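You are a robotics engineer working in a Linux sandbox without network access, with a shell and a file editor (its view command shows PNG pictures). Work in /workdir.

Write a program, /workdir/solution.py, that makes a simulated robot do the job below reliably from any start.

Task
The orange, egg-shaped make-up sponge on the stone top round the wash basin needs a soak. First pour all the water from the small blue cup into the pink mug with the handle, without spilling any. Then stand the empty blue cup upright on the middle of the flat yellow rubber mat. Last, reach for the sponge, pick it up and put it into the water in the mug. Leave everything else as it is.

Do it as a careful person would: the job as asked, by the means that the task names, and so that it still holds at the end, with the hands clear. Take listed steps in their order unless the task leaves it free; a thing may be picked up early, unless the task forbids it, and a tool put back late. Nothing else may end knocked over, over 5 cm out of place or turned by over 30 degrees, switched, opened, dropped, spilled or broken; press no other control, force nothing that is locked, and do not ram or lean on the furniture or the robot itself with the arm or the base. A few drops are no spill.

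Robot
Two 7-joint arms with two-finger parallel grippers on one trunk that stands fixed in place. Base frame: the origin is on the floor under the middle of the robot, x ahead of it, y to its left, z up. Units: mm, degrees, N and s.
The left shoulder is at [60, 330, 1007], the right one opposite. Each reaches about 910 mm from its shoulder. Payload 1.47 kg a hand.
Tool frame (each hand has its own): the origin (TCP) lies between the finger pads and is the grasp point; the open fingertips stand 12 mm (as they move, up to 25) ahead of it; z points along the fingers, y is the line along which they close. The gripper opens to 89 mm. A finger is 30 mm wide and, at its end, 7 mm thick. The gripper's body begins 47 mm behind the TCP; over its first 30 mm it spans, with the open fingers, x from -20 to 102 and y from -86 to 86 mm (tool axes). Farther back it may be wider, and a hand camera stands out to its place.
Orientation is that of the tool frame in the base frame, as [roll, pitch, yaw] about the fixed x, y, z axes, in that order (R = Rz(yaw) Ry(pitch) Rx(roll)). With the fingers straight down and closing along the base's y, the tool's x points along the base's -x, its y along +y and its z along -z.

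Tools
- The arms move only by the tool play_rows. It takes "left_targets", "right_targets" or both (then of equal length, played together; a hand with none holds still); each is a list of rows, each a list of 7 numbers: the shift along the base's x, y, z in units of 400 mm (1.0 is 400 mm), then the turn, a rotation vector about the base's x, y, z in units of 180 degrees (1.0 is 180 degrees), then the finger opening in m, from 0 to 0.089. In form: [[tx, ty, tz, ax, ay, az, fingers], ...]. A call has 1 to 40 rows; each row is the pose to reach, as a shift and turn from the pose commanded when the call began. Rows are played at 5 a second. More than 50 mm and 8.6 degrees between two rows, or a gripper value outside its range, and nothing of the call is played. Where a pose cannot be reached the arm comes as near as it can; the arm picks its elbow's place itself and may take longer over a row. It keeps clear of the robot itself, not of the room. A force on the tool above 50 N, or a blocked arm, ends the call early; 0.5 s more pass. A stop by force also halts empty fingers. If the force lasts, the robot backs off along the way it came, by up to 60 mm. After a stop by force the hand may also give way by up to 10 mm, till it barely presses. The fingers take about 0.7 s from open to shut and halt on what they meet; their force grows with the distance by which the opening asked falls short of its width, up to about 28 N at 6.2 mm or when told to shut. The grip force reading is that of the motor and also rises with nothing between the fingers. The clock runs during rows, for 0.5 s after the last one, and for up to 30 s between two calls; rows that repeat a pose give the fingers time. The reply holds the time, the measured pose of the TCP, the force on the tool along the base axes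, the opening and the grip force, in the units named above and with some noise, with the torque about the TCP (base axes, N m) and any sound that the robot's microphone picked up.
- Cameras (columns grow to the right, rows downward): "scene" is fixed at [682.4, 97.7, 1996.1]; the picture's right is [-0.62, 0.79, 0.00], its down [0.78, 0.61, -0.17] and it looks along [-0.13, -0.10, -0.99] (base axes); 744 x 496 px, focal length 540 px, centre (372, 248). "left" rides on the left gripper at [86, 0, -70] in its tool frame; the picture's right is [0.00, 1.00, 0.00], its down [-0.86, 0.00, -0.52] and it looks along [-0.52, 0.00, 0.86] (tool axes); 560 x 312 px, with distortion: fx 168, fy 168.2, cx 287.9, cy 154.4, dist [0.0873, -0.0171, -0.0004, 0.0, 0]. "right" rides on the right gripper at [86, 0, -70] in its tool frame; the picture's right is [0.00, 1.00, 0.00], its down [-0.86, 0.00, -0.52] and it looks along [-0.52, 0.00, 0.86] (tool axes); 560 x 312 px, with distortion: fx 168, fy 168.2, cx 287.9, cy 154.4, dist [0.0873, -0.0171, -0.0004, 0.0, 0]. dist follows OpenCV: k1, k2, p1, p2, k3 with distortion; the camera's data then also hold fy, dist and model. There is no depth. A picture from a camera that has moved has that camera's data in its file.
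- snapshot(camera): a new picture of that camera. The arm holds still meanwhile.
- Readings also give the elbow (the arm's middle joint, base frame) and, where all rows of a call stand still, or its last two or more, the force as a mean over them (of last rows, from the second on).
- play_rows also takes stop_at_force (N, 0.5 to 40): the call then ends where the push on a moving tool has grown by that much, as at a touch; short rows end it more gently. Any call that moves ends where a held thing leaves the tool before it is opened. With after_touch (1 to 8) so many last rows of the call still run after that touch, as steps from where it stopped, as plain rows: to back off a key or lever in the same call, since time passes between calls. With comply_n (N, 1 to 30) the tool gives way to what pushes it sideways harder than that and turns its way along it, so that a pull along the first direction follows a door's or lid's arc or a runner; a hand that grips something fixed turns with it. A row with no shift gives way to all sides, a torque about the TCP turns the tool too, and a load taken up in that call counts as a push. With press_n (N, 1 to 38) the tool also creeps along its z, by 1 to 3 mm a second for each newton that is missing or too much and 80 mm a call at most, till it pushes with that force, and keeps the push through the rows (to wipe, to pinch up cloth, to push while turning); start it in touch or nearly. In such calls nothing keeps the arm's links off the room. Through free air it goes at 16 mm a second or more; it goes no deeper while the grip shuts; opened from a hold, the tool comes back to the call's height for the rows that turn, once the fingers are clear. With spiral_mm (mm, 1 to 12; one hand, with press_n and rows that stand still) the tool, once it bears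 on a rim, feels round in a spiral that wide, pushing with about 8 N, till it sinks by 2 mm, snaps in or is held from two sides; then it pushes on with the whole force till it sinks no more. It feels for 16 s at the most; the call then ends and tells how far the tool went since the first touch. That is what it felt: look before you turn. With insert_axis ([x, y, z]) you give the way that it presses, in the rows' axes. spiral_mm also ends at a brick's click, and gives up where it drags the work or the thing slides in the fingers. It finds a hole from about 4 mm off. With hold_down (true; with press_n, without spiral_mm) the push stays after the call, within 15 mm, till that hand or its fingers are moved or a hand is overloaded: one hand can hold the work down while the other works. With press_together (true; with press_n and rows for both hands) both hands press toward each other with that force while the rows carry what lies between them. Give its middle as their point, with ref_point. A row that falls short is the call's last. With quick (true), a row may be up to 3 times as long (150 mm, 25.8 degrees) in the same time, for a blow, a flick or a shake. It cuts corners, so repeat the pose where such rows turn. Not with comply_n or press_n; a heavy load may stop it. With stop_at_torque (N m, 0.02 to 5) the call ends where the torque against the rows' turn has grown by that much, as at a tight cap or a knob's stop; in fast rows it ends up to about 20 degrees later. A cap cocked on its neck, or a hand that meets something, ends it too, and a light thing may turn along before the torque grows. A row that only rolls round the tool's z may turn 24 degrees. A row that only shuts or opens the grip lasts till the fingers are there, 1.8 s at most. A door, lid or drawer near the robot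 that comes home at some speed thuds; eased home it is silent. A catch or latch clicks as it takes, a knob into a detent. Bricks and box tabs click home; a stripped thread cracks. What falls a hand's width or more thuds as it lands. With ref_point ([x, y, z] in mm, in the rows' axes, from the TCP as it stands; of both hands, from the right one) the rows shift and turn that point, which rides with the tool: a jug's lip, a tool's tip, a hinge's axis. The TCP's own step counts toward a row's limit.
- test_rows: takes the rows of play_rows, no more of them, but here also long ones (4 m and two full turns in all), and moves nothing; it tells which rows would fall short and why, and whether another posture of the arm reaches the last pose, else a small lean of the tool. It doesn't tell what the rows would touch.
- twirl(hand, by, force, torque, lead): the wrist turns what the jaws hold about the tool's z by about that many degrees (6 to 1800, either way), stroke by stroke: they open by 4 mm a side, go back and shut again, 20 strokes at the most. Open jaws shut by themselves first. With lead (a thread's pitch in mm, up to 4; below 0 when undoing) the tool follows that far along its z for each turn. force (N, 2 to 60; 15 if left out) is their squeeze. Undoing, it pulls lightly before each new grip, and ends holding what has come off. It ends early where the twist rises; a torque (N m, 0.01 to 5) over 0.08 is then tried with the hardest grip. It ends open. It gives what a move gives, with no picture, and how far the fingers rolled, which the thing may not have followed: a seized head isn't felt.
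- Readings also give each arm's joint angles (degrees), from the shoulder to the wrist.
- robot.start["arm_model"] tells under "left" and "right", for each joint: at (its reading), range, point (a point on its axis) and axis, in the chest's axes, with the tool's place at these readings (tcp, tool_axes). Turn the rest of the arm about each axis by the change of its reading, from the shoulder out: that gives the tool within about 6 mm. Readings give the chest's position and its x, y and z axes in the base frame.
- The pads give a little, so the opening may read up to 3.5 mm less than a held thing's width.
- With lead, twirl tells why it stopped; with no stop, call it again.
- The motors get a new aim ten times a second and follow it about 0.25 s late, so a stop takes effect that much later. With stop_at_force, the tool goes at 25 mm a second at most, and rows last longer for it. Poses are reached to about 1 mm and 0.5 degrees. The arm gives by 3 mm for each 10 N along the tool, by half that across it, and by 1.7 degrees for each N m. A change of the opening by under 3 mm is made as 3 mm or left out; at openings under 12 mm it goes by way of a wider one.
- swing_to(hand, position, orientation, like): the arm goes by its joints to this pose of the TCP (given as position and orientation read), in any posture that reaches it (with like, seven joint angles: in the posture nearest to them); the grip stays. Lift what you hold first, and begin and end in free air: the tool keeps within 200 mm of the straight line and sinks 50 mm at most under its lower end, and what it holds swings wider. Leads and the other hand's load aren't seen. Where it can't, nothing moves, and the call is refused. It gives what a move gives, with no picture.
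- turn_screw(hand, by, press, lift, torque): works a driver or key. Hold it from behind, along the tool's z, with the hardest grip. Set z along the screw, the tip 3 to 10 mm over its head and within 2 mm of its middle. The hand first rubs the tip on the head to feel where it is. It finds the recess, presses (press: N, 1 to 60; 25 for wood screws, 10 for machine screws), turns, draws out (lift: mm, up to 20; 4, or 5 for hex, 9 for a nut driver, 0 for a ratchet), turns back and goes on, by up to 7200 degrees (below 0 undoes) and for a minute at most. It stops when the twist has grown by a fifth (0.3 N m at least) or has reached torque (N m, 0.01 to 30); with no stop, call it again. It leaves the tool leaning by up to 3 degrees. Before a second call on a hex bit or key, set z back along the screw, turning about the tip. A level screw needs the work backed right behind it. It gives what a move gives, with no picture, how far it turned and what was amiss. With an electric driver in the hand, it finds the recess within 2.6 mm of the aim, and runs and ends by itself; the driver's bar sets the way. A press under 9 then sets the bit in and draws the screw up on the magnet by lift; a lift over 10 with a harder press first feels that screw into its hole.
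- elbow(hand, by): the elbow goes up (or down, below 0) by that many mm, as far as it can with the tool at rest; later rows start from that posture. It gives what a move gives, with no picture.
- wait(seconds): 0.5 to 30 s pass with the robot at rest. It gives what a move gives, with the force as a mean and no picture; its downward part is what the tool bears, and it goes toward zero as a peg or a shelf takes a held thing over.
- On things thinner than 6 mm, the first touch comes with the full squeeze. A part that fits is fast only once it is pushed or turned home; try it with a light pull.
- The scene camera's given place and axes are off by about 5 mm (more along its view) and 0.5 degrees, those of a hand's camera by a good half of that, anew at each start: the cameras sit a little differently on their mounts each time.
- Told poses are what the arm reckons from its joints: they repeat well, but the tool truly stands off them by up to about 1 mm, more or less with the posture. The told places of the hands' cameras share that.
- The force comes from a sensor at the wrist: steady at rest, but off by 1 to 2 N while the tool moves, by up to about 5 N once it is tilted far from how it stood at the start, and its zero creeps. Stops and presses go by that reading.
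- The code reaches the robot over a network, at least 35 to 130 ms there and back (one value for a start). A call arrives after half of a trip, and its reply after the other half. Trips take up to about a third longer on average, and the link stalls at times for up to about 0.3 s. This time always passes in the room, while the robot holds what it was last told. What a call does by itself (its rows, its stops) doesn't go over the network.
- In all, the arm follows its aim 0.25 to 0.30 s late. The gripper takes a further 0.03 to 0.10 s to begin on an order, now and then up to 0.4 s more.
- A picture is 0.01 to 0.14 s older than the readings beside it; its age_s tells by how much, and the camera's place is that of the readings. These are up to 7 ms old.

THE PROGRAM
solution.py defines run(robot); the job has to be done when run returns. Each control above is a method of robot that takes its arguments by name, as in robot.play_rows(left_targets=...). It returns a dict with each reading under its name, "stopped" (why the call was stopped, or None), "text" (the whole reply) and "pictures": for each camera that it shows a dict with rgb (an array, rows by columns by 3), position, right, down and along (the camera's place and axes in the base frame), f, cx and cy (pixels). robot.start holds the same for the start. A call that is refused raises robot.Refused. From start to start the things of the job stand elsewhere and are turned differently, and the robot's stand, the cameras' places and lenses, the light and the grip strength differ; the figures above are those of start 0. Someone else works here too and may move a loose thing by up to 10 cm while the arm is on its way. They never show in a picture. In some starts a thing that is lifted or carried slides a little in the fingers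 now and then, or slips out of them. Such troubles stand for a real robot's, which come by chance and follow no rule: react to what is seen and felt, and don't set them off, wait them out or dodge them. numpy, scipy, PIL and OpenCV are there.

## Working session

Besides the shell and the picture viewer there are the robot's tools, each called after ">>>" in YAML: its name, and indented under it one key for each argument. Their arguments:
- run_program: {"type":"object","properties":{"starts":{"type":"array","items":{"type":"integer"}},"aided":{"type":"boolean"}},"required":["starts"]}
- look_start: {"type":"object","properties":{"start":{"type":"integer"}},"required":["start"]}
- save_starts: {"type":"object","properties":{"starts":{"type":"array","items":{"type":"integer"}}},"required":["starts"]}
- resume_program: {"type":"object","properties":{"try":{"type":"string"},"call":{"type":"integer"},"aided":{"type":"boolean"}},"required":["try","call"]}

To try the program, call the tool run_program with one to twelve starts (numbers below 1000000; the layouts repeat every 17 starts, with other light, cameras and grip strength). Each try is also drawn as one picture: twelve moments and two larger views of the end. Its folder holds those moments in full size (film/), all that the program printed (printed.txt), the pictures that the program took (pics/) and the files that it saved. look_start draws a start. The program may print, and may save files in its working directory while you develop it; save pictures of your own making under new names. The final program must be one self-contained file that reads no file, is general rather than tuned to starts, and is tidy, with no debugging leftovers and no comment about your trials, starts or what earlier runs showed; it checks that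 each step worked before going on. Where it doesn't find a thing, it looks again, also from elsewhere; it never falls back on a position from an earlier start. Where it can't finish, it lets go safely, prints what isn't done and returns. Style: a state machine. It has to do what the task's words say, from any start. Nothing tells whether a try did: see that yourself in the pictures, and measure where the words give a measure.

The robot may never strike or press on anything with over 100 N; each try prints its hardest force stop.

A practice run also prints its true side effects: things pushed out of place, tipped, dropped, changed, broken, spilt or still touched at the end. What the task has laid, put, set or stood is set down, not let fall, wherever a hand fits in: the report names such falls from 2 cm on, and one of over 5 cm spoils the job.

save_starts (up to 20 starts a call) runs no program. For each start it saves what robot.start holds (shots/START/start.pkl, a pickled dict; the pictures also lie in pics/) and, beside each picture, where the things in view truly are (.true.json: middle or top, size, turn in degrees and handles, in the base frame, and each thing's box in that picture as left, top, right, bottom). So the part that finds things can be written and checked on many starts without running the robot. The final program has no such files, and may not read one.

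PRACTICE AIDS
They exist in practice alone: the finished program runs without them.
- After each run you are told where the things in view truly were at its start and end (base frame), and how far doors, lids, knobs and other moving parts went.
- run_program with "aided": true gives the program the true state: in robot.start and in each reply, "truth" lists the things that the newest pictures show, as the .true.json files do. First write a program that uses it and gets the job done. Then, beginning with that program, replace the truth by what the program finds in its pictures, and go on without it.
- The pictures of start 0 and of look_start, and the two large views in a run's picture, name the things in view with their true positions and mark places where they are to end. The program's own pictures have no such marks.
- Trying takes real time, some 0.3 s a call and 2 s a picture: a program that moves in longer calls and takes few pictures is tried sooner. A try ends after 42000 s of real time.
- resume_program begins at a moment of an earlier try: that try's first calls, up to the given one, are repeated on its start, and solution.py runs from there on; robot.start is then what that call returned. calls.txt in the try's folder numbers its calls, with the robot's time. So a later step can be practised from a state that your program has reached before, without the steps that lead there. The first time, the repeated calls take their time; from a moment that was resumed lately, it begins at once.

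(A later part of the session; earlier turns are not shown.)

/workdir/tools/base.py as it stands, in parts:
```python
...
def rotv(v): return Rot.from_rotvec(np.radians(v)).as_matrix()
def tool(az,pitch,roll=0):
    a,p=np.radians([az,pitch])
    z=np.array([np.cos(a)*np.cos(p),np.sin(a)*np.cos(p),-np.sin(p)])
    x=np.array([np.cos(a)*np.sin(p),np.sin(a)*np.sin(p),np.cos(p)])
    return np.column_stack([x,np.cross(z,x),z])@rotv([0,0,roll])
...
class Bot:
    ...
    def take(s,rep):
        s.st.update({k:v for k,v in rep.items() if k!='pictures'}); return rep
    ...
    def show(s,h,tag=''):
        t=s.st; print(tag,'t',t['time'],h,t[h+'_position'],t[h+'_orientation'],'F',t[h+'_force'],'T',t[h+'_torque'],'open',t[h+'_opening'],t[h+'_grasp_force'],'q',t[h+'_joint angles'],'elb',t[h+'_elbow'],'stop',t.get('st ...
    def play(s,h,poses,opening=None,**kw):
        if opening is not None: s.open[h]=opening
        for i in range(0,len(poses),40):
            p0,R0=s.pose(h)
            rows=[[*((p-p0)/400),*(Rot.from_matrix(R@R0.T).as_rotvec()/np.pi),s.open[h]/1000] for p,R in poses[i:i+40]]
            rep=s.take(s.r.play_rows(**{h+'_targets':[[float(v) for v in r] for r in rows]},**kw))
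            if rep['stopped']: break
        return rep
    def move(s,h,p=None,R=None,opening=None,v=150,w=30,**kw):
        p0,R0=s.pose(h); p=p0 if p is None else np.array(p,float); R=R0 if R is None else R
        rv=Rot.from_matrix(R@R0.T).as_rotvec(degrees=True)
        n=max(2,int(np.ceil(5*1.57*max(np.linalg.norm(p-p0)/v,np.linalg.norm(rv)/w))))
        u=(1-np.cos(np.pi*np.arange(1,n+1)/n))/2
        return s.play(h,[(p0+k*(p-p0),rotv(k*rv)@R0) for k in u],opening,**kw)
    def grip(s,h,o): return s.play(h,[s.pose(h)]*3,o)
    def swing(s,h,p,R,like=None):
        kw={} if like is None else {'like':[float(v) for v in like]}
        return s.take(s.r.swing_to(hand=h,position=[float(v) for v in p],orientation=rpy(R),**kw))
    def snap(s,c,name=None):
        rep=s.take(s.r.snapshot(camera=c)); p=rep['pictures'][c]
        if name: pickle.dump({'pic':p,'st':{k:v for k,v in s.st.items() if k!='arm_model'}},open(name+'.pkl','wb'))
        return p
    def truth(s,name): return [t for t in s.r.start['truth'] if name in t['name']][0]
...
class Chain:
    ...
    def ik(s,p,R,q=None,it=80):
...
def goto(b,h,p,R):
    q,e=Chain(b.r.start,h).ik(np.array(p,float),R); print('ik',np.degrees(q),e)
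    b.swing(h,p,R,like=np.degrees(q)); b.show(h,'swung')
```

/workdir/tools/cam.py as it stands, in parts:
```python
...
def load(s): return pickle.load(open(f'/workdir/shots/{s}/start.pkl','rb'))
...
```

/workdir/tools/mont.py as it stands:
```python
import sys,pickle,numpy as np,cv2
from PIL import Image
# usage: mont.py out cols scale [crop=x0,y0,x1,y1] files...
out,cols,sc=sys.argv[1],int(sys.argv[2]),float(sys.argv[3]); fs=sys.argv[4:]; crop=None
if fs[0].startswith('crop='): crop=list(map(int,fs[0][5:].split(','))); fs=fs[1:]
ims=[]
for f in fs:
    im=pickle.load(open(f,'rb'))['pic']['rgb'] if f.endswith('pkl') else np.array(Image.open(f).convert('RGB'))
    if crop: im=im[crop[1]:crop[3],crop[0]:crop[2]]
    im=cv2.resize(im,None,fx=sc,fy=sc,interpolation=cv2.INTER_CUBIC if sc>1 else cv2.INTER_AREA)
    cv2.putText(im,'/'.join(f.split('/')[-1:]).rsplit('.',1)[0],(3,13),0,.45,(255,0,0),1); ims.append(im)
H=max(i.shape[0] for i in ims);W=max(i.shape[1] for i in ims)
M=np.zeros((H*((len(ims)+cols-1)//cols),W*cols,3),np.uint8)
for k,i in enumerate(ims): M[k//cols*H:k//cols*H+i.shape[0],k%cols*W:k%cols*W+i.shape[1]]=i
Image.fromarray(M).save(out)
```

View /workdir/view/a.png

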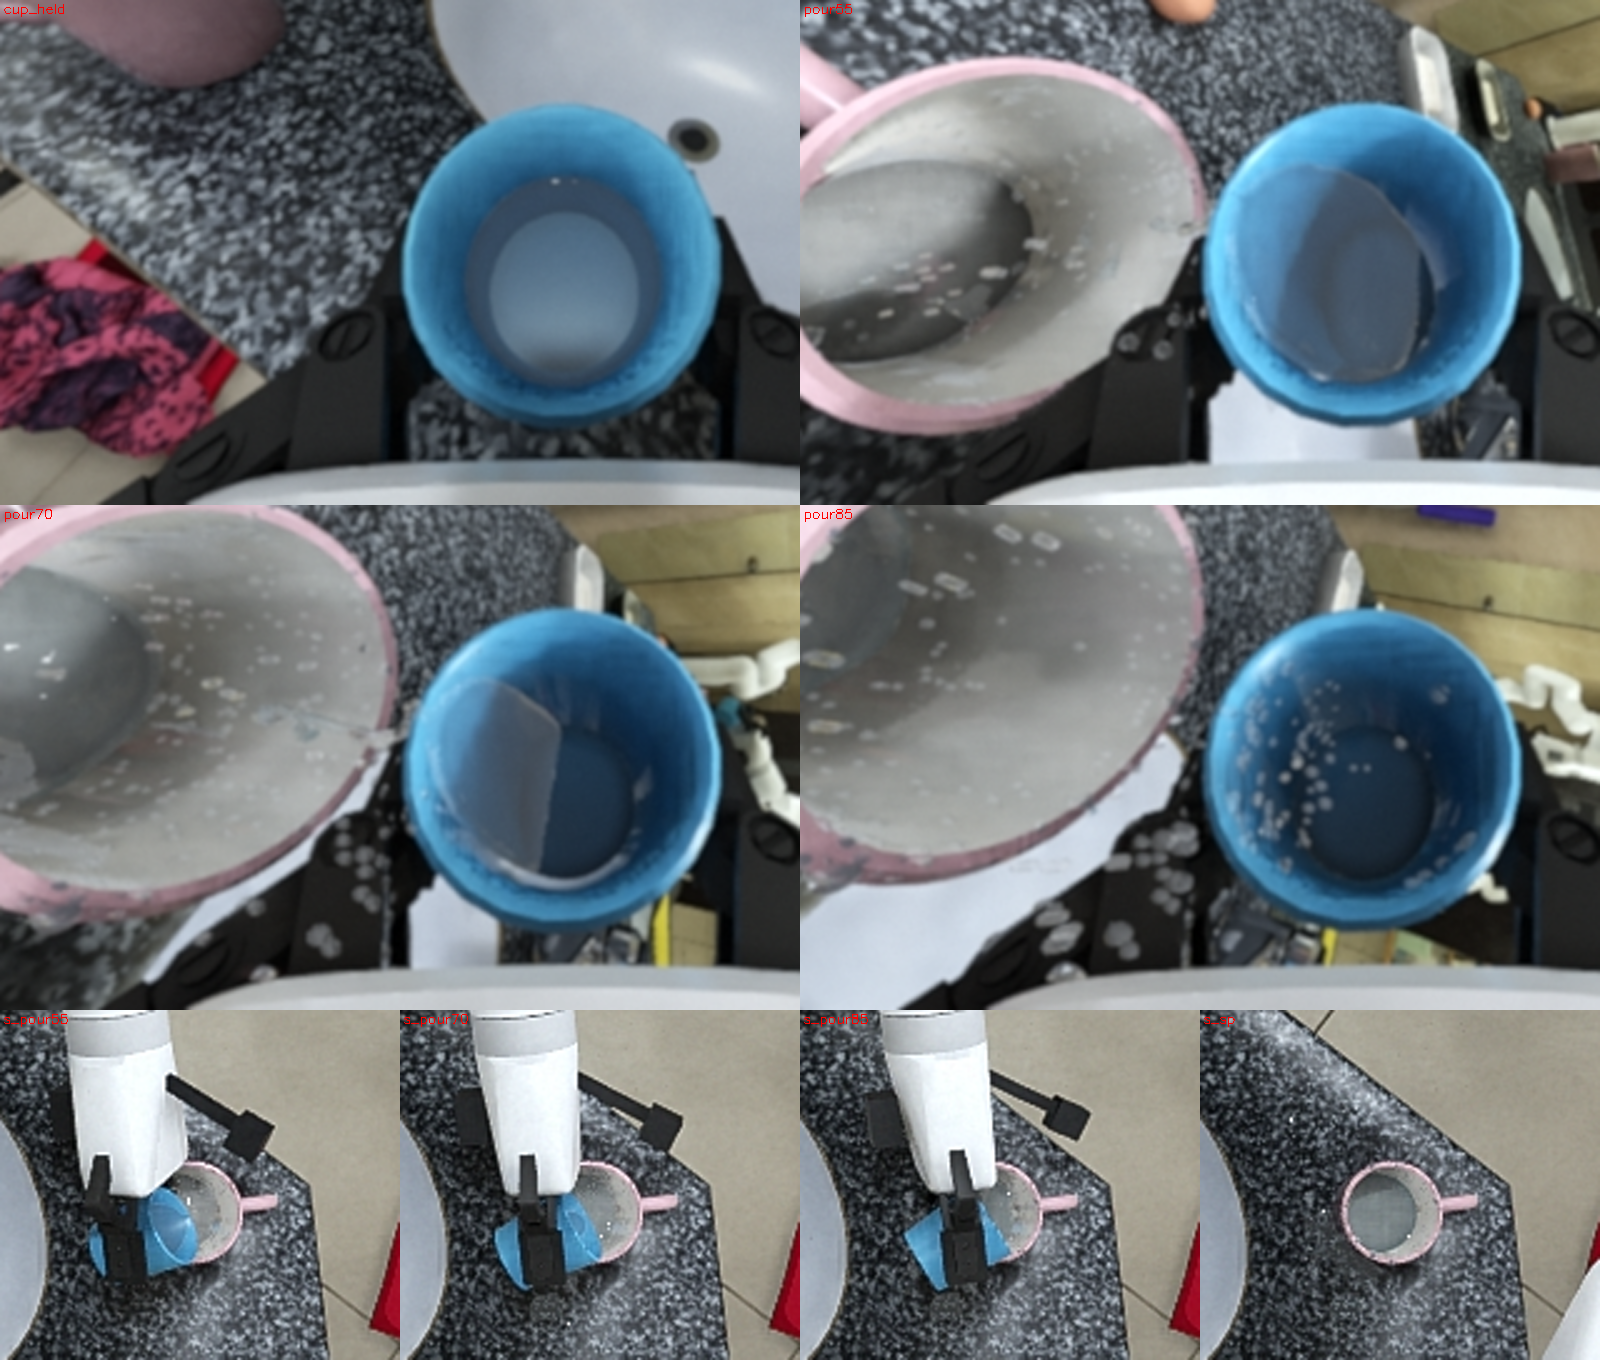

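```bash
cd /workdir; sed -n 12,20p runs/003_start0/calls.txt; cat > exp.py <<'E'
LAM=40; RATE=8; BACK=8; HH=[80,76,58,36,22,20]
def run(robot):
    b=Bot(robot); h='right'
    cup=np.array(b.truth('cup')['centre']); m=b.truth('mug'); a=np.radians(m['yaw'])
    mug=np.array(m['centre'])-19.5*np.array([np.cos(a),np.sin(a),0]); mug[2]=919
    az=lambda p,y=-330:np.degrees(np.arctan2(p[1]-y,p[0]-60))
    P=25
    R=tool(az(cup),P); G=cup+[0,0,1]
    goto(b,h,G-60*R[:,2]+[0,0,130],R)
    b.move(h,G-70*R[:,2])
    b.move(h,G,v=80)
    b.grip(h,60); b.grip(h,50); b.snap(h,'cup_held')
    b.move(h,G+[0,0,160],v=100); b.take(robot.wait(seconds=1)); b.show(h,'up')
    R0=tool(0,P); lam=np.radians(LAM); d0=np.array([np.cos(lam),np.sin(lam),0]); ax=np.cross([0,0,1],d0)
    def pose(t):
        Q=rotv(ax*t); z=Q@R0[:,2]
        Q=rotv([0,0,az(mug)-.6*np.degrees(np.arctan2(z[1],z[0]))-(0.4*-45 if LAM>0 else .4*45)*-1*0])@Q
        u=Q[:,2]; d=u*[1,1,0]; d/=np.linalg.norm(d)
        lip=Q@(np.array([0,0,29])+28.5*d0)
        hh=np.interp(t,[0,20,45,70,90,110],HH)
        return mug-BACK*d+[0,0,hh]-lip,Q@R0
    p,Rr=pose(5)
    b.move(h,p,Rr,v=100); b.show(h,'over')
    t0=5
    for t1 in (35,65,105):
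        b.play(h,[pose(t) for t in np.linspace(t0,t1,int((t1-t0)*5/RATE)+1)[1:]]); b.snap(h,f'pour{t1}'); b.snap('scene',f's_pour{t1}'); b.show(h,f'tilt{t1}'); t0=t1
    b.take(robot.wait(seconds=2))
    b.play(h,[pose(t) for t in np.arange(101,4,-4.)]); b.take(robot.wait(seconds=1)); b.show(h,'back')
    b.move(h,G+[0,0,160],R,v=120); b.snap('scene','s_end'); b.move(h,G,v=80); b.grip(h,89);b.move(h,G-70*R[:,2])
E
cat tools/base.py exp.py > solution.py
```

```text
12 14.6 s wait
13 16.4 s play_rows
14 18.0 s wait
15 18.0 s snapshot
16 20.4 s play_rows
17 23.0 s play_rows
18 23.0 s snapshot
19 23.1 s snapshot
20 25.5 s play_rows
```

>>> run_program:
  starts: [0]
  aided: true

```text
start 0: the program ran to its end; ended at 54 s after 26 calls; force stops 0; side effects: spilled 4 ml or g; spilled 4 ml, and the words allow no drop; something was spilt; picture: runs/004_start0/film.png
truly, at the start (base frame, mm): dosing cup middle [566.0, -34.0, 834.0], turned -104.0 degrees; pink tooth mug middle [579.0, 220.0, 862.0], turned 135.0 degrees; silicone soap mat middle [637.0, -341.0, 806.0], turned 90.0 degrees; make-up sponge middle [697.0, 348.0, 821.0]
truly, at the end (base frame, mm): dosing cup middle [568.0, -33.0, 834.0], turned -112.0 degrees; pink tooth mug middle [579.0, 220.0, 862.0], turned 135.0 degrees; silicone soap mat middle [637.0, -341.0, 806.0], turned 90.0 degrees; make-up sponge middle [697.0, 348.0, 821.0]; vanity left door middle [523.0, 45.0, 454.0], turned to 0.0 degrees (shut 0.0, open 100.0); small perfume cap middle [752.0, -442.0, 858.0], turned -70.0 degrees; small perfume bottle middle [752.0, -442.0, 834.0], turned -70.0 degrees
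truly, parts that move: vanity left door turns from 0 (shut) to 100 (open) degrees: 0 at the start, 0 to 0 on the way, 0 at the end; basin tap lever turns from 0 (shut) to 25 (open) degrees: -0 at the start, -0 to -0 on the way, -0 at the end
ik [ 30.4   0.7  -0.  153.3   0.1 -38.9  -0. ] 1.4313965153577415e-06
swung t 3.8 right [519.2, -62.1, 989.8] [-179.9, -65.1, 30.4] F [-0.1, -0.4, -0.4] T [0.08, 0.01, 0.01] open 88.8 0.0 q [27.1, 0.8, 2.8, 153.3, -0.9, -39.2, 0.5] elb [109.1, -301.9, 1299.2] stop None
up t 15.3 right [566.1, -33.5, 995.0] [180.0, -65.0, 30.3] F [0.1, -0.2, -1.3] T [0.05, 0.01, -0.02] open 57.1 27.4 q [29.2, 8.2, 1.4, 142.1, 0.6, -35.4, -0.5] elb [141.0, -283.0, 1290.0] stop None
over t 19.0 right [589.9, 167.0, 971.0] [173.4, -61.2, 52.0] F [-0.2, -0.2, -1.1] T [0.04, 0.04, -0.03] open 57.1 27.0 q [38.2, 30.3, 5.7, 109.5, 0.6, -21.0, -7.3] elb [208.1, -206.2, 1233.0] stop None
tilt35 t 23.2 right [599.7, 158.6, 977.6] [153.7, -33.8, 78.4] F [-0.1, -0.2, -1.1] T [0.05, 0.02, -0.01] open 57.1 27.3 q [45.5, 27.5, -3.9, 97.0, -9.1, 14.1, -19.5] elb [189.9, -203.1, 1243.1] stop None
tilt65 t 27.5 right [616.3, 166.6, 973.1] [144.3, -4.9, 104.6] F [0.1, -0.3, -1.0] T [0.06, 0.02, 0.01] open 56.0 25.1 q [46.1, 34.0, -2.9, 82.4, -22.4, 31.9, -43.0] elb [205.9, -182.0, 1221.1] stop None
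tilt105 t 33.3 right [615.2, 189.0, 974.3] [132.2, 33.2, 123.5] F [-0.2, 0.1, -0.7] T [0.01, -0.01, -0.03] open 55.7 24.8 q [62.0, 37.6, -18.6, 83.0, -57.5, 29.2, -43.1] elb [177.1, -145.2, 1209.1] stop None
back t 43.1 right [590.5, 167.5, 971.6] [173.5, -60.7, 52.1] F [-0.1, -0.3, -0.7] T [0.06, 0.05, -0.01] open 55.7 16.7 q [38.7, 30.2, 4.5, 109.1, -1.8, -20.1, -4.9] elb [207.9, -206.0, 1234.0] stop None
```

```bash
cd /workdir/runs/004_start0; python3 ../../tools/mont.py ../../view/a.png 2 2.2 crop=60,10,420,290 cup_held.pkl pour35.pkl pour65.pkl pour105.pkl; python3 ../../tools/mont.py ../../view/b.png 4 2.5 crop=370,250,530,390 s_pour35.pkl s_pour65.pkl s_pour105.pkl s_end.pkl; python3 -c "
from PIL import Image
a=Image.open('../../view/a.png');b=Image.open('../../view/b.png');c=Image.new('RGB',(1600,a.height+b.height));c.paste(a,(0,0));c.paste(b,(0,a.height));c.save('../../view/a.png')"
```

```text
(no output)
```

View /workdir/view/a.png

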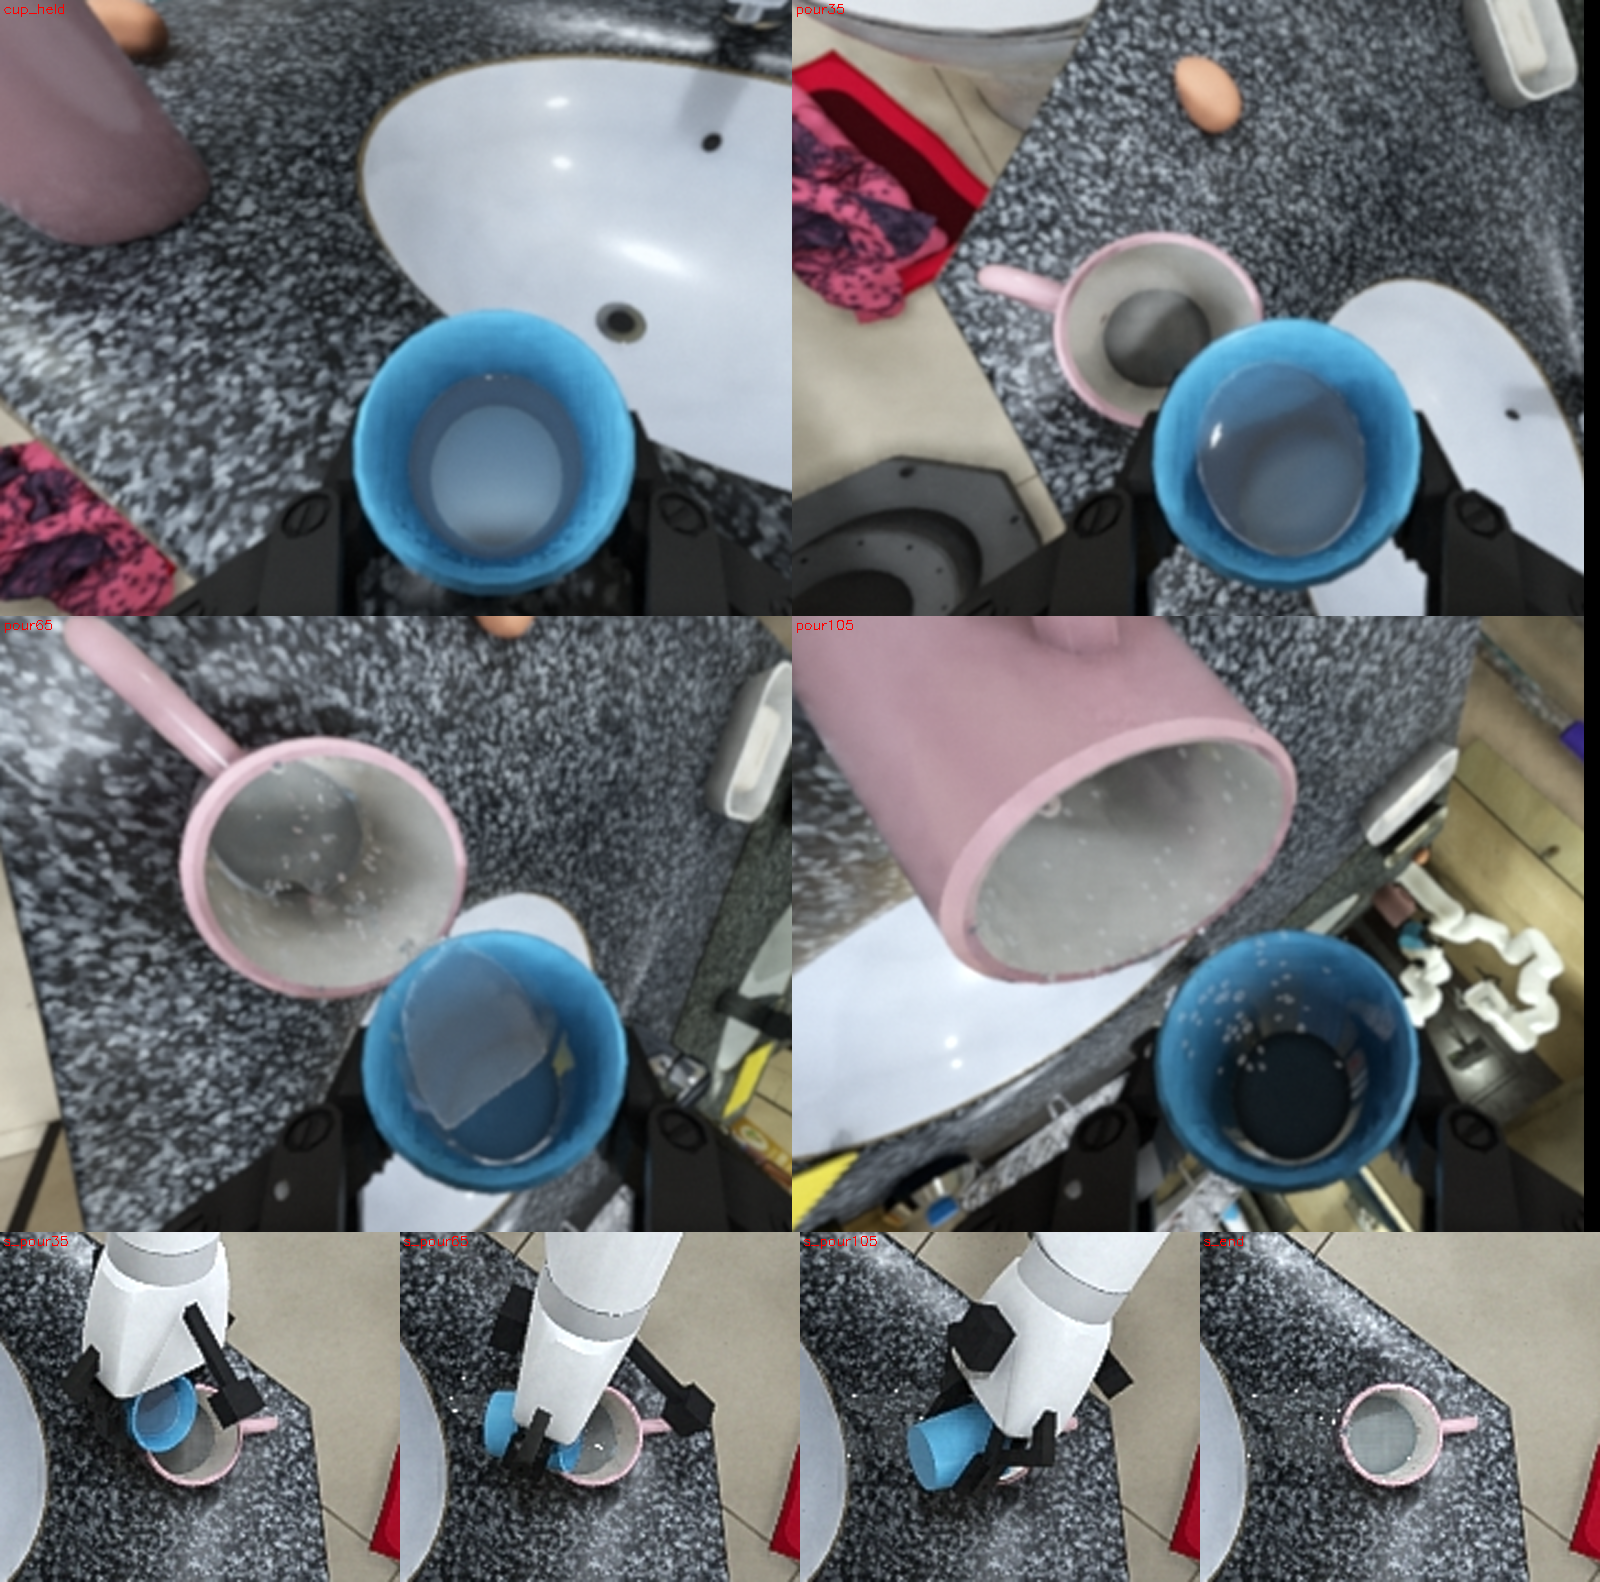

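```bash
cd /workdir; cat > exp.py <<'E'
LAM=40; RATE=30; BACK=10; HH=[80,76,58,36,22,20]; T0=25
def run(robot):
    b=Bot(robot); h='right'
    cup=np.array(b.truth('cup')['centre']); m=b.truth('mug'); a=np.radians(m['yaw'])
    mug=np.array(m['centre'])-19.5*np.array([np.cos(a),np.sin(a),0]); mug[2]=919
    az=lambda p,y=-330:np.degrees(np.arctan2(p[1]-y,p[0]-60))
    P=25
    print('spout at',b.truth('cup')['yaw']-az(cup))
    R=tool(az(cup),P); G=cup+[0,0,1]
    goto(b,h,G-60*R[:,2]+[0,0,130],R)
    b.move(h,G-70*R[:,2])
    b.move(h,G,v=80)
    b.grip(h,60); b.grip(h,50); b.snap(h,'cup_held')
    b.move(h,G+[0,0,160],v=100); b.take(robot.wait(seconds=1)); b.show(h,'up')
    R0=tool(0,P); lam=np.radians(LAM); d0=np.array([np.cos(lam),np.sin(lam),0]); ax=np.cross([0,0,1],d0)
    def pose(t):
        Q=rotv(ax*t)
        Q=rotv([0,0,az(mug)+45-5])@Q
        u=Q[:,2]; d=u*[1,1,0]; d/=np.linalg.norm(d)
        lip=Q@(np.array([0,0,29])+28.5*d0)
        hh=np.interp(t,[0,20,45,70,90,110],HH)
        return mug-BACK*d+[0,0,hh]-lip,Q@R0
    p,Rr=pose(5)
    b.move(h,p,Rr,v=100); b.show(h,'over')
    b.play(h,[pose(t) for t in np.linspace(5,T0,11)[1:]])
    b.play(h,[pose(t) for t in np.linspace(T0,105,int((105-T0)*5/RATE)+1)[1:]]); b.show(h,'tilted'); b.snap(h,'pour105')
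    b.take(robot.wait(seconds=2))
    b.play(h,[pose(t) for t in np.arange(101,4,-4.)]); b.take(robot.wait(seconds=1)); b.show(h,'back')
    b.move(h,G+[0,0,160],R,v=120); b.snap('scene','s_end'); b.move(h,G,v=80); b.grip(h,89);b.move(h,G-70*R[:,2])
E
cat tools/base.py exp.py > solution.py
```

```text
(no output)
```

>>> run_program:
  starts: [0,16]
  aided: true

```text
start 0: the program ran to its end; ended at 46 s after 20 calls; force stops 0; side effects: none; picture: runs/005_start0/film.png
truly, at the start (base frame, mm): dosing cup middle [566.0, -34.0, 834.0], turned -104.0 degrees; pink tooth mug middle [579.0, 220.0, 862.0], turned 135.0 degrees; silicone soap mat middle [637.0, -341.0, 806.0], turned 90.0 degrees; make-up sponge middle [697.0, 348.0, 821.0]
truly, at the end (base frame, mm): dosing cup middle [567.0, -34.0, 834.0], turned -108.0 degrees; pink tooth mug middle [579.0, 220.0, 862.0], turned 135.0 degrees; silicone soap mat middle [637.0, -341.0, 806.0], turned 90.0 degrees; make-up sponge middle [697.0, 348.0, 821.0]; vanity left door middle [523.0, 45.0, 454.0], turned to 0.0 degrees (shut 0.0, open 100.0); small perfume cap middle [752.0, -442.0, 858.0], turned -70.0 degrees; small perfume bottle middle [752.0, -442.0, 834.0], turned -70.0 degrees
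truly, parts that move: vanity left door turns from 0 (shut) to 100 (open) degrees: 0 at the start, 0 to 0 on the way, 0 at the end; basin tap lever turns from 0 (shut) to 25 (open) degrees: -0 at the start, -0 to -0 on the way, -0 at the end
spout at -134.32679049201346
ik [ 30.4   0.7  -0.  153.3   0.1 -38.9  -0. ] 1.4313965153577415e-06
swung t 3.8 right [518.7, -61.7, 990.0] [179.8, -64.8, 30.5] F [0.1, -0.3, -0.5] T [0.07, 0.0, -0.01] open 88.8 0.0 q [27.1, 0.6, 3.4, 153.3, 0.4, -38.7, -0.3] elb [108.1, -301.9, 1299.2] stop None
up t 15.5 right [566.2, -34.1, 994.7] [179.8, -65.1, 30.5] F [0.0, -0.4, -1.4] T [0.07, 0.0, -0.01] open 56.3 26.7 q [28.8, 8.3, 1.7, 142.2, 0.6, -35.5, -0.7] elb [142.1, -283.1, 1289.0] stop None
over t 20.0 right [616.4, 173.0, 971.9] [173.7, -61.1, 90.8] F [-0.1, 0.2, -1.4] T [0.06, 0.07, -0.05] open 56.0 25.6 q [-16.1, 81.8, 85.6, 85.5, -53.7, 28.7, -35.5] elb [353.8, -360.0, 1044.8] stop None
tilted t 25.9 right [610.3, 182.0, 974.8] [131.8, 33.2, 106.1] F [0.2, -0.2, -0.7] T [0.01, -0.02, -0.02] open 56.0 24.5 q [28.5, 51.2, 46.5, 69.8, -94.4, 75.7, -30.6] elb [261.9, -177.0, 1162.1] stop None
back t 35.6 right [615.7, 172.3, 971.2] [173.0, -60.8, 91.5] F [-0.2, -0.1, -0.6] T [0.04, 0.06, -0.05] open 56.0 25.0 q [-16.2, 80.8, 84.7, 85.9, -52.6, 28.0, -36.0] elb [353.0, -361.1, 1049.0] stop None

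start 16: the program crashed; ended at 21 s after 11 calls; force stops 0; side effects: dosing cup is still touched; picture: runs/005_start16/film.png
truly, at the start (base frame, mm): dosing cup middle [572.0, 11.0, 834.0], turned 61.0 degrees; pink tooth mug middle [559.0, 175.0, 862.0], turned -166.0 degrees; silicone soap mat middle [590.0, -300.0, 806.0], turned -90.0 degrees; make-up sponge middle [702.0, 318.0, 821.0]; face towel middle [675.0, -354.0, 1428.0], its own corners [[567.0, -442.0, 1338.0], [788.0, -280.0, 1352.0], [778.0, -276.0, 1303.0], [567.0, -435.0, 1317.0]], 9% lying open
truly, at the end (base frame, mm): dosing cup middle [599.0, 145.0, 966.0], turned 113.0 degrees; pink tooth mug middle [559.0, 175.0, 862.0], turned -166.0 degrees; silicone soap mat middle [590.0, -300.0, 806.0], turned -90.0 degrees; make-up sponge middle [702.0, 318.0, 821.0]; basin tap lever middle [989.0, 17.0, 900.0], turned to -0.0 degrees (shut 0.0, open 25.0)
truly, parts that move: vanity left door turns from 0 (shut) to 100 (open) degrees: 0 at the start, 0 to 0 on the way, 0 at the end; basin tap lever turns from 0 (shut) to 25 (open) degrees: -0 at the start, -0 to -0 on the way, -0 at the end
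spout at 27.335764654196446
ik [ 33.8   5.1  -0.1 147.4   0.1 -37.6  -0.1] 3.9237180359557516e-07
swung t 3.6 right [526.6, -19.5, 990.1] [179.7, -65.2, 34.0] F [-0.7, -0.6, 0.8] T [-0.03, 0.04, 0.03] open 88.8 0.0 q [27.1, 5.3, 6.9, 147.5, 0.8, -38.0, -1.2] elb [127.8, -287.9, 1293.9] stop None
up t 16.2 right [571.4, 11.0, 995.0] [179.7, -65.1, 33.9] F [-0.6, -0.1, -0.8] T [0.0, -0.04, -0.02] open 57.6 26.9 q [32.4, 12.4, 1.5, 136.2, 0.5, -33.7, -0.8] elb [155.9, -267.9, 1281.9] stop None
over t 19.8 right [599.5, 145.9, 970.8] [173.7, -60.9, 89.8] F [-1.6, 0.2, -1.0] T [0.0, -0.12, -0.18] open 57.6 27.6 q [24.0, 70.3, -0.6, 24.7, -120.0, -60.5, 97.9] elb [328.0, -211.1, 1056.0] stop None
Traceback (most recent call last):
  File "solution.py", line 100, in run
    b.play(h,[pose(t) for t in np.linspace(T0,105,int((105-T0)*5/RATE)+1)[1:]]); b.show(h,'tilted'); b.snap(h,'pour105')
    ~~~~~~^^^^^^^^^^^^^^^^^^^^^^^^^^^^^^^^^^^^^^^^^^^^^^^^^^^^^^^^^^^^^^^^^^^^^
  File "solution.py", line 24, in play
    rep=s.take(s.r.play_rows(**{h+'_targets':[[float(v) for v in r] for r in rows]},**kw))
               ~~~~~~~~~~~~~^^^^^^^^^^^^^^^^^^^^^^^^^^^^^^^^^^^^^^^^^^^^^^^^^^^^^^^^^^^^^
Refused: row 1 steps farther than a row can; nothing moved
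```

```bash
cd /workdir; cat > exp.py <<'E'
def run(robot):
    import time
    seed=int(abs(robot.start['pictures']['scene']['position']).sum()*10)
    RATE=[12,16,22,30,38][seed%5]; LAM=40; BACK=10; HH=[80,76,58,36,22,20]; T0=20
    b=Bot(robot); h='right'
    cup=np.array(b.truth('cup')['centre']); m=b.truth('mug'); a=np.radians(m['yaw'])
    mug=np.array(m['centre'])-19.5*np.array([np.cos(a),np.sin(a),0]); mug[2]=919
    az=lambda p,y=-330:np.degrees(np.arctan2(p[1]-y,p[0]-60))
    P=25
    print('RATE',RATE,'spout at',round(b.truth('cup')['yaw']-az(cup)))
    R=tool(az(cup),P); G=cup+[0,0,1]
    p=G-60*R[:,2]+[0,0,130]
    q,e=Chain(b.r.start,h).ik(p,R); b.swing(h,p,R,like=np.degrees(q))
    b.move(h,G-70*R[:,2])
    b.move(h,G,v=80)
    b.grip(h,60); b.grip(h,50); b.snap(h,'cup_held')
    b.move(h,G+[0,0,160],v=100)
    R0=tool(0,P); lam=np.radians(LAM); d0=np.array([np.cos(lam),np.sin(lam),0]); ax=np.cross([0,0,1],d0)
    def pose(t):
        Q=rotv(ax*t)
        Q=rotv([0,0,az(mug)+10+0.5*t])@Q
        u=Q[:,2]; d=u*[1,1,0]; d/=np.linalg.norm(d)
        lip=Q@(np.array([0,0,29])+28.5*d0)
        hh=np.interp(t,[0,20,45,70,90,110],HH)
        return mug-BACK*d+[0,0,hh]-lip,Q@R0
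    p,Rr=pose(5)
    b.move(h,p,Rr,v=100)
    b.play(h,[pose(t) for t in np.linspace(5,T0,6)[1:]])
    t0=b.st['time']
    b.play(h,[pose(t) for t in np.linspace(T0,105,int((105-T0)*5/RATE)+1)[1:]]); print('took',b.st['time']-t0,b.st['right_joint angles']); b.snap(h,'pour105')
    b.take(robot.wait(seconds=2))
    b.play(h,[pose(t) for t in np.arange(101,4,-4.)])
    b.move(h,mug+[-110,-130,30],tool(45,45),v=120); b.snap(h,'end');b.move(h,G+[0,0,100],R,v=120); b.snap('scene','s_end'); b.move(h,G,v=80); b.grip(h,89);b.move(h,G-70*R[:,2])
E
cat tools/base.py exp.py > solution.py
```

```text
(no output)
```

>>> run_program:
  starts: [17,34,51,68,85,102,119,136]
  aided: true

```text
start 17: the program ran to its end; ended at 46 s after 20 calls; force stops 0; side effects: none; picture: runs/006_start17/film.png
truly, at the start (base frame, mm): dosing cup middle [566.0, -34.0, 834.0], turned -104.0 degrees; pink tooth mug middle [579.0, 220.0, 862.0], turned 135.0 degrees; silicone soap mat middle [637.0, -341.0, 806.0], turned 90.0 degrees; make-up sponge middle [697.0, 348.0, 821.0]
truly, at the end (base frame, mm): dosing cup middle [566.0, -34.0, 834.0], turned -104.0 degrees; pink tooth mug middle [579.0, 220.0, 862.0], turned 135.0 degrees; silicone soap mat middle [637.0, -341.0, 806.0], turned 90.0 degrees; make-up sponge middle [697.0, 348.0, 821.0]; vanity left door middle [523.0, 45.0, 454.0], turned to 0.0 degrees (shut 0.0, open 100.0); small perfume cap middle [752.0, -442.0, 858.0], turned -70.0 degrees; small perfume bottle middle [752.0, -442.0, 834.0], turned -70.0 degrees
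truly, parts that move: vanity left door turns from 0 (shut) to 100 (open) degrees: 0 at the start, 0 to 0 on the way, 0 at the end; basin tap lever turns from 0 (shut) to 25 (open) degrees: -0 at the start, -0 to -0 on the way, -0 at the end
RATE 22 spout at -134
took 4.899999999999999 [24.4, 40.3, 33.6, 82.9, -90.7, 43.5, -38.0]

start 34: the program ran to its end; ended at 44 s after 20 calls; force stops 0; side effects: none; picture: runs/006_start34/film.png
truly, at the start (base frame, mm): dosing cup middle [566.0, -34.0, 834.0], turned -104.0 degrees; pink tooth mug middle [579.0, 220.0, 862.0], turned 135.0 degrees; silicone soap mat middle [637.0, -341.0, 806.0], turned 90.0 degrees; make-up sponge middle [697.0, 348.0, 821.0]; face towel middle [675.0, -404.0, 1428.0], its own corners [[567.0, -492.0, 1338.0], [788.0, -330.0, 1352.0], [778.0, -326.0, 1303.0], [567.0, -485.0, 1317.0]], 9% lying open
truly, at the end (base frame, mm): dosing cup middle [567.0, -33.0, 834.0], turned -104.0 degrees; pink tooth mug middle [579.0, 220.0, 862.0], turned 135.0 degrees; silicone soap mat middle [637.0, -341.0, 806.0], turned 90.0 degrees; make-up sponge middle [697.0, 348.0, 821.0]; vanity left door middle [523.0, 45.0, 454.0], turned to 0.0 degrees (shut 0.0, open 100.0); small perfume cap middle [752.0, -442.0, 858.0], turned -70.0 degrees; small perfume bottle middle [752.0, -442.0, 834.0], turned -70.0 degrees
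truly, parts that move: vanity left door turns from 0 (shut) to 100 (open) degrees: 0 at the start, 0 to 0 on the way, 0 at the end; basin tap lever turns from 0 (shut) to 25 (open) degrees: -0 at the start, -0 to -0 on the way, -0 at the end
RATE 30 spout at -134
took 3.400000000000002 [19.3, 42.7, 41.7, 83.0, -94.8, 46.8, -39.1]

start 51: the program ran to its end; ended at 44 s after 20 calls; force stops 0; side effects: none; picture: runs/006_start51/film.png
truly, at the start (base frame, mm): dosing cup middle [566.0, -34.0, 834.0], turned -104.0 degrees; pink tooth mug middle [579.0, 220.0, 862.0], turned 135.0 degrees; silicone soap mat middle [637.0, -341.0, 806.0], turned 90.0 degrees; make-up sponge middle [697.0, 348.0, 821.0]
truly, at the end (base frame, mm): dosing cup middle [567.0, -33.0, 834.0], turned -108.0 degrees; pink tooth mug middle [579.0, 220.0, 862.0], turned 135.0 degrees; silicone soap mat middle [637.0, -341.0, 806.0], turned 90.0 degrees; make-up sponge middle [697.0, 348.0, 821.0]; vanity left door middle [523.0, 45.0, 454.0], turned to 0.0 degrees (shut 0.0, open 100.0); small perfume cap middle [752.0, -442.0, 858.0], turned -70.0 degrees; small perfume bottle middle [752.0, -442.0, 834.0], turned -70.0 degrees
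truly, parts that move: vanity left door turns from 0 (shut) to 100 (open) degrees: 0 at the start, 0 to 0 on the way, 0 at the end; basin tap lever turns from 0 (shut) to 25 (open) degrees: -0 at the start, -0 to -0 on the way, -0 at the end
RATE 30 spout at -134
took 3.3999999999999986 [24.4, 40.2, 33.6, 82.8, -90.4, 43.5, -38.1]

start 68: the program ran to its end; ended at 45 s after 20 calls; force stops 0; side effects: none; picture: runs/006_start68/film.png
truly, at the start (base frame, mm): dosing cup middle [566.0, -34.0, 834.0], turned -104.0 degrees; pink tooth mug middle [579.0, 220.0, 862.0], turned 135.0 degrees; silicone soap mat middle [637.0, -341.0, 806.0], turned 90.0 degrees; make-up sponge middle [697.0, 348.0, 821.0]
truly, at the end (base frame, mm): dosing cup middle [568.0, -34.0, 834.0], turned -111.0 degrees; pink tooth mug middle [579.0, 220.0, 862.0], turned 135.0 degrees; silicone soap mat middle [637.0, -341.0, 806.0], turned 90.0 degrees; make-up sponge middle [697.0, 348.0, 821.0]; vanity left door middle [523.0, 45.0, 454.0], turned to 0.0 degrees (shut 0.0, open 100.0); small perfume cap middle [752.0, -442.0, 858.0], turned -70.0 degrees; small perfume bottle middle [752.0, -442.0, 834.0], turned -70.0 degrees
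truly, parts that move: vanity left door turns from 0 (shut) to 100 (open) degrees: 0 at the start, 0 to 0 on the way, 0 at the end; basin tap lever turns from 0 (shut) to 25 (open) degrees: -0 at the start, -0 to -0 on the way, -0 at the end
RATE 16 spout at -134
took 5.699999999999999 [20.7, 41.7, 39.3, 83.1, -93.2, 46.0, -38.8]

start 85: the program ran to its end; ended at 43 s after 20 calls; force stops 0; side effects: none; picture: runs/006_start85/film.png
truly, at the start (base frame, mm): dosing cup middle [566.0, -34.0, 834.0], turned -104.0 degrees; pink tooth mug middle [579.0, 220.0, 862.0], turned 135.0 degrees; silicone soap mat middle [637.0, -341.0, 806.0], turned 90.0 degrees; make-up sponge middle [697.0, 348.0, 821.0]; face towel middle [675.0, -404.0, 1428.0], its own corners [[567.0, -492.0, 1338.0], [788.0, -330.0, 1352.0], [778.0, -326.0, 1303.0], [567.0, -485.0, 1317.0]], 9% lying open
truly, at the end (base frame, mm): dosing cup middle [566.0, -34.0, 834.0], turned -104.0 degrees; pink tooth mug middle [579.0, 220.0, 862.0], turned 135.0 degrees; silicone soap mat middle [637.0, -341.0, 806.0], turned 90.0 degrees; make-up sponge middle [697.0, 348.0, 821.0]; vanity left door middle [523.0, 45.0, 454.0], turned to 0.0 degrees (shut 0.0, open 100.0); small perfume cap middle [752.0, -442.0, 858.0], turned -70.0 degrees; small perfume bottle middle [752.0, -442.0, 834.0], turned -70.0 degrees
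truly, parts that move: vanity left door turns from 0 (shut) to 100 (open) degrees: 0 at the start, 0 to 0 on the way, 0 at the end; basin tap lever turns from 0 (shut) to 25 (open) degrees: -0 at the start, -0 to -0 on the way, -0 at the end
RATE 30 spout at -134
took 3.5 [19.9, 42.2, 40.7, 83.2, -94.4, 46.3, -38.3]

start 102: the program ran to its end; ended at 47 s after 20 calls; force stops 0; side effects: none; picture: runs/006_start102/film.png
truly, at the start (base frame, mm): dosing cup middle [566.0, -34.0, 834.0], turned -104.0 degrees; pink tooth mug middle [579.0, 220.0, 862.0], turned 135.0 degrees; silicone soap mat middle [637.0, -341.0, 806.0], turned 90.0 degrees; make-up sponge middle [697.0, 348.0, 821.0]
truly, at the end (base frame, mm): dosing cup middle [566.0, -34.0, 834.0], turned -104.0 degrees; pink tooth mug middle [579.0, 220.0, 862.0], turned 135.0 degrees; silicone soap mat middle [637.0, -341.0, 806.0], turned 90.0 degrees; make-up sponge middle [697.0, 348.0, 821.0]; vanity left door middle [523.0, 45.0, 454.0], turned to 0.0 degrees (shut 0.0, open 100.0); small perfume cap middle [752.0, -442.0, 858.0], turned -70.0 degrees; small perfume bottle middle [752.0, -442.0, 834.0], turned -70.0 degrees
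truly, parts that move: vanity left door turns from 0 (shut) to 100 (open) degrees: 0 at the start, 0 to 0 on the way, 0 at the end; basin tap lever turns from 0 (shut) to 25 (open) degrees: -0 at the start, -0 to -0 on the way, -0 at the end
RATE 12 spout at -134
took 7.599999999999998 [24.9, 39.9, 32.6, 82.7, -88.8, 42.7, -39.4]

start 119: the program ran to its end; ended at 46 s after 20 calls; force stops 0; side effects: none; picture: runs/006_start119/film.png
truly, at the start (base frame, mm): dosing cup middle [566.0, -34.0, 834.0], turned -104.0 degrees; pink tooth mug middle [579.0, 220.0, 862.0], turned 135.0 degrees; silicone soap mat middle [637.0, -341.0, 806.0], turned 90.0 degrees; make-up sponge middle [697.0, 348.0, 821.0]
truly, at the end (base frame, mm): dosing cup middle [566.0, -34.0, 834.0], turned -104.0 degrees; pink tooth mug middle [579.0, 220.0, 862.0], turned 135.0 degrees; silicone soap mat middle [637.0, -341.0, 806.0], turned 90.0 degrees; make-up sponge middle [697.0, 348.0, 821.0]; vanity left door middle [523.0, 45.0, 454.0], turned to 0.0 degrees (shut 0.0, open 100.0); small perfume cap middle [752.0, -442.0, 858.0], turned -70.0 degrees; small perfume bottle middle [752.0, -442.0, 834.0], turned -70.0 degrees
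truly, parts that move: vanity left door turns from 0 (shut) to 100 (open) degrees: 0 at the start, 0 to 0 on the way, 0 at the end; basin tap lever turns from 0 (shut) to 25 (open) degrees: -0 at the start, -0 to -0 on the way, -0 at the end
RATE 12 spout at -134
took 7.800000000000001 [21.8, 41.4, 37.6, 82.8, -92.4, 45.1, -38.7]

start 136: the program ran to its end; ended at 42 s after 20 calls; force stops 0; side effects: none; picture: runs/006_start136/film.png
truly, at the start (base frame, mm): dosing cup middle [566.0, -34.0, 834.0], turned -104.0 degrees; pink tooth mug middle [579.0, 220.0, 862.0], turned 135.0 degrees; silicone soap mat middle [637.0, -341.0, 806.0], turned 90.0 degrees; make-up sponge middle [697.0, 348.0, 821.0]
truly, at the end (base frame, mm): dosing cup middle [566.0, -34.0, 834.0], turned -104.0 degrees; pink tooth mug middle [579.0, 220.0, 862.0], turned 135.0 degrees; silicone soap mat middle [637.0, -341.0, 806.0], turned 90.0 degrees; make-up sponge middle [697.0, 348.0, 821.0]; vanity left door middle [523.0, 45.0, 454.0], turned to 0.0 degrees (shut 0.0, open 100.0); small perfume cap middle [752.0, -442.0, 858.0], turned -70.0 degrees; small perfume bottle middle [752.0, -442.0, 834.0], turned -70.0 degrees
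truly, parts that move: vanity left door turns from 0 (shut) to 100 (open) degrees: 0 at the start, 0 to 0 on the way, 0 at the end; basin tap lever turns from 0 (shut) to 25 (open) degrees: -0 at the start, -0 to -0 on the way, -0 at the end
RATE 38 spout at -134
took 2.8999999999999986 [24.2, 40.0, 33.6, 83.1, -90.5, 43.1, -38.5]
```

```bash
cd /workdir/runs; python3 - <<'E'
import pickle,numpy as np,cv2
from PIL import Image
cols=[]
for s,r in ((102,12),(119,12),(68,16),(17,22),(34,30),(51,30),(85,30),(136,38)):
    g=lambda n:pickle.load(open(f'006_start{s}/{n}.pkl','rb'))['pic']['rgb']
    a=cv2.resize(g('cup_held')[140:290,210:360],(130,130)); c=cv2.resize(g('pour105')[140:290,210:360],(130,130))
    e=cv2.resize(g('end')[40:170,170:400],None,fx=2,fy=2,interpolation=cv2.INTER_CUBIC)
    im=np.hstack([np.vstack([a,c]),e]); cv2.putText(im,f'{s} rate {r}',(135,15),0,.5,(255,0,0),1); cols.append(im)
Image.fromarray(np.vstack([np.hstack(cols[i:i+2]) for i in range(0,8,2)])).save('../view/a.png')
E
```

```text
(no output)
```

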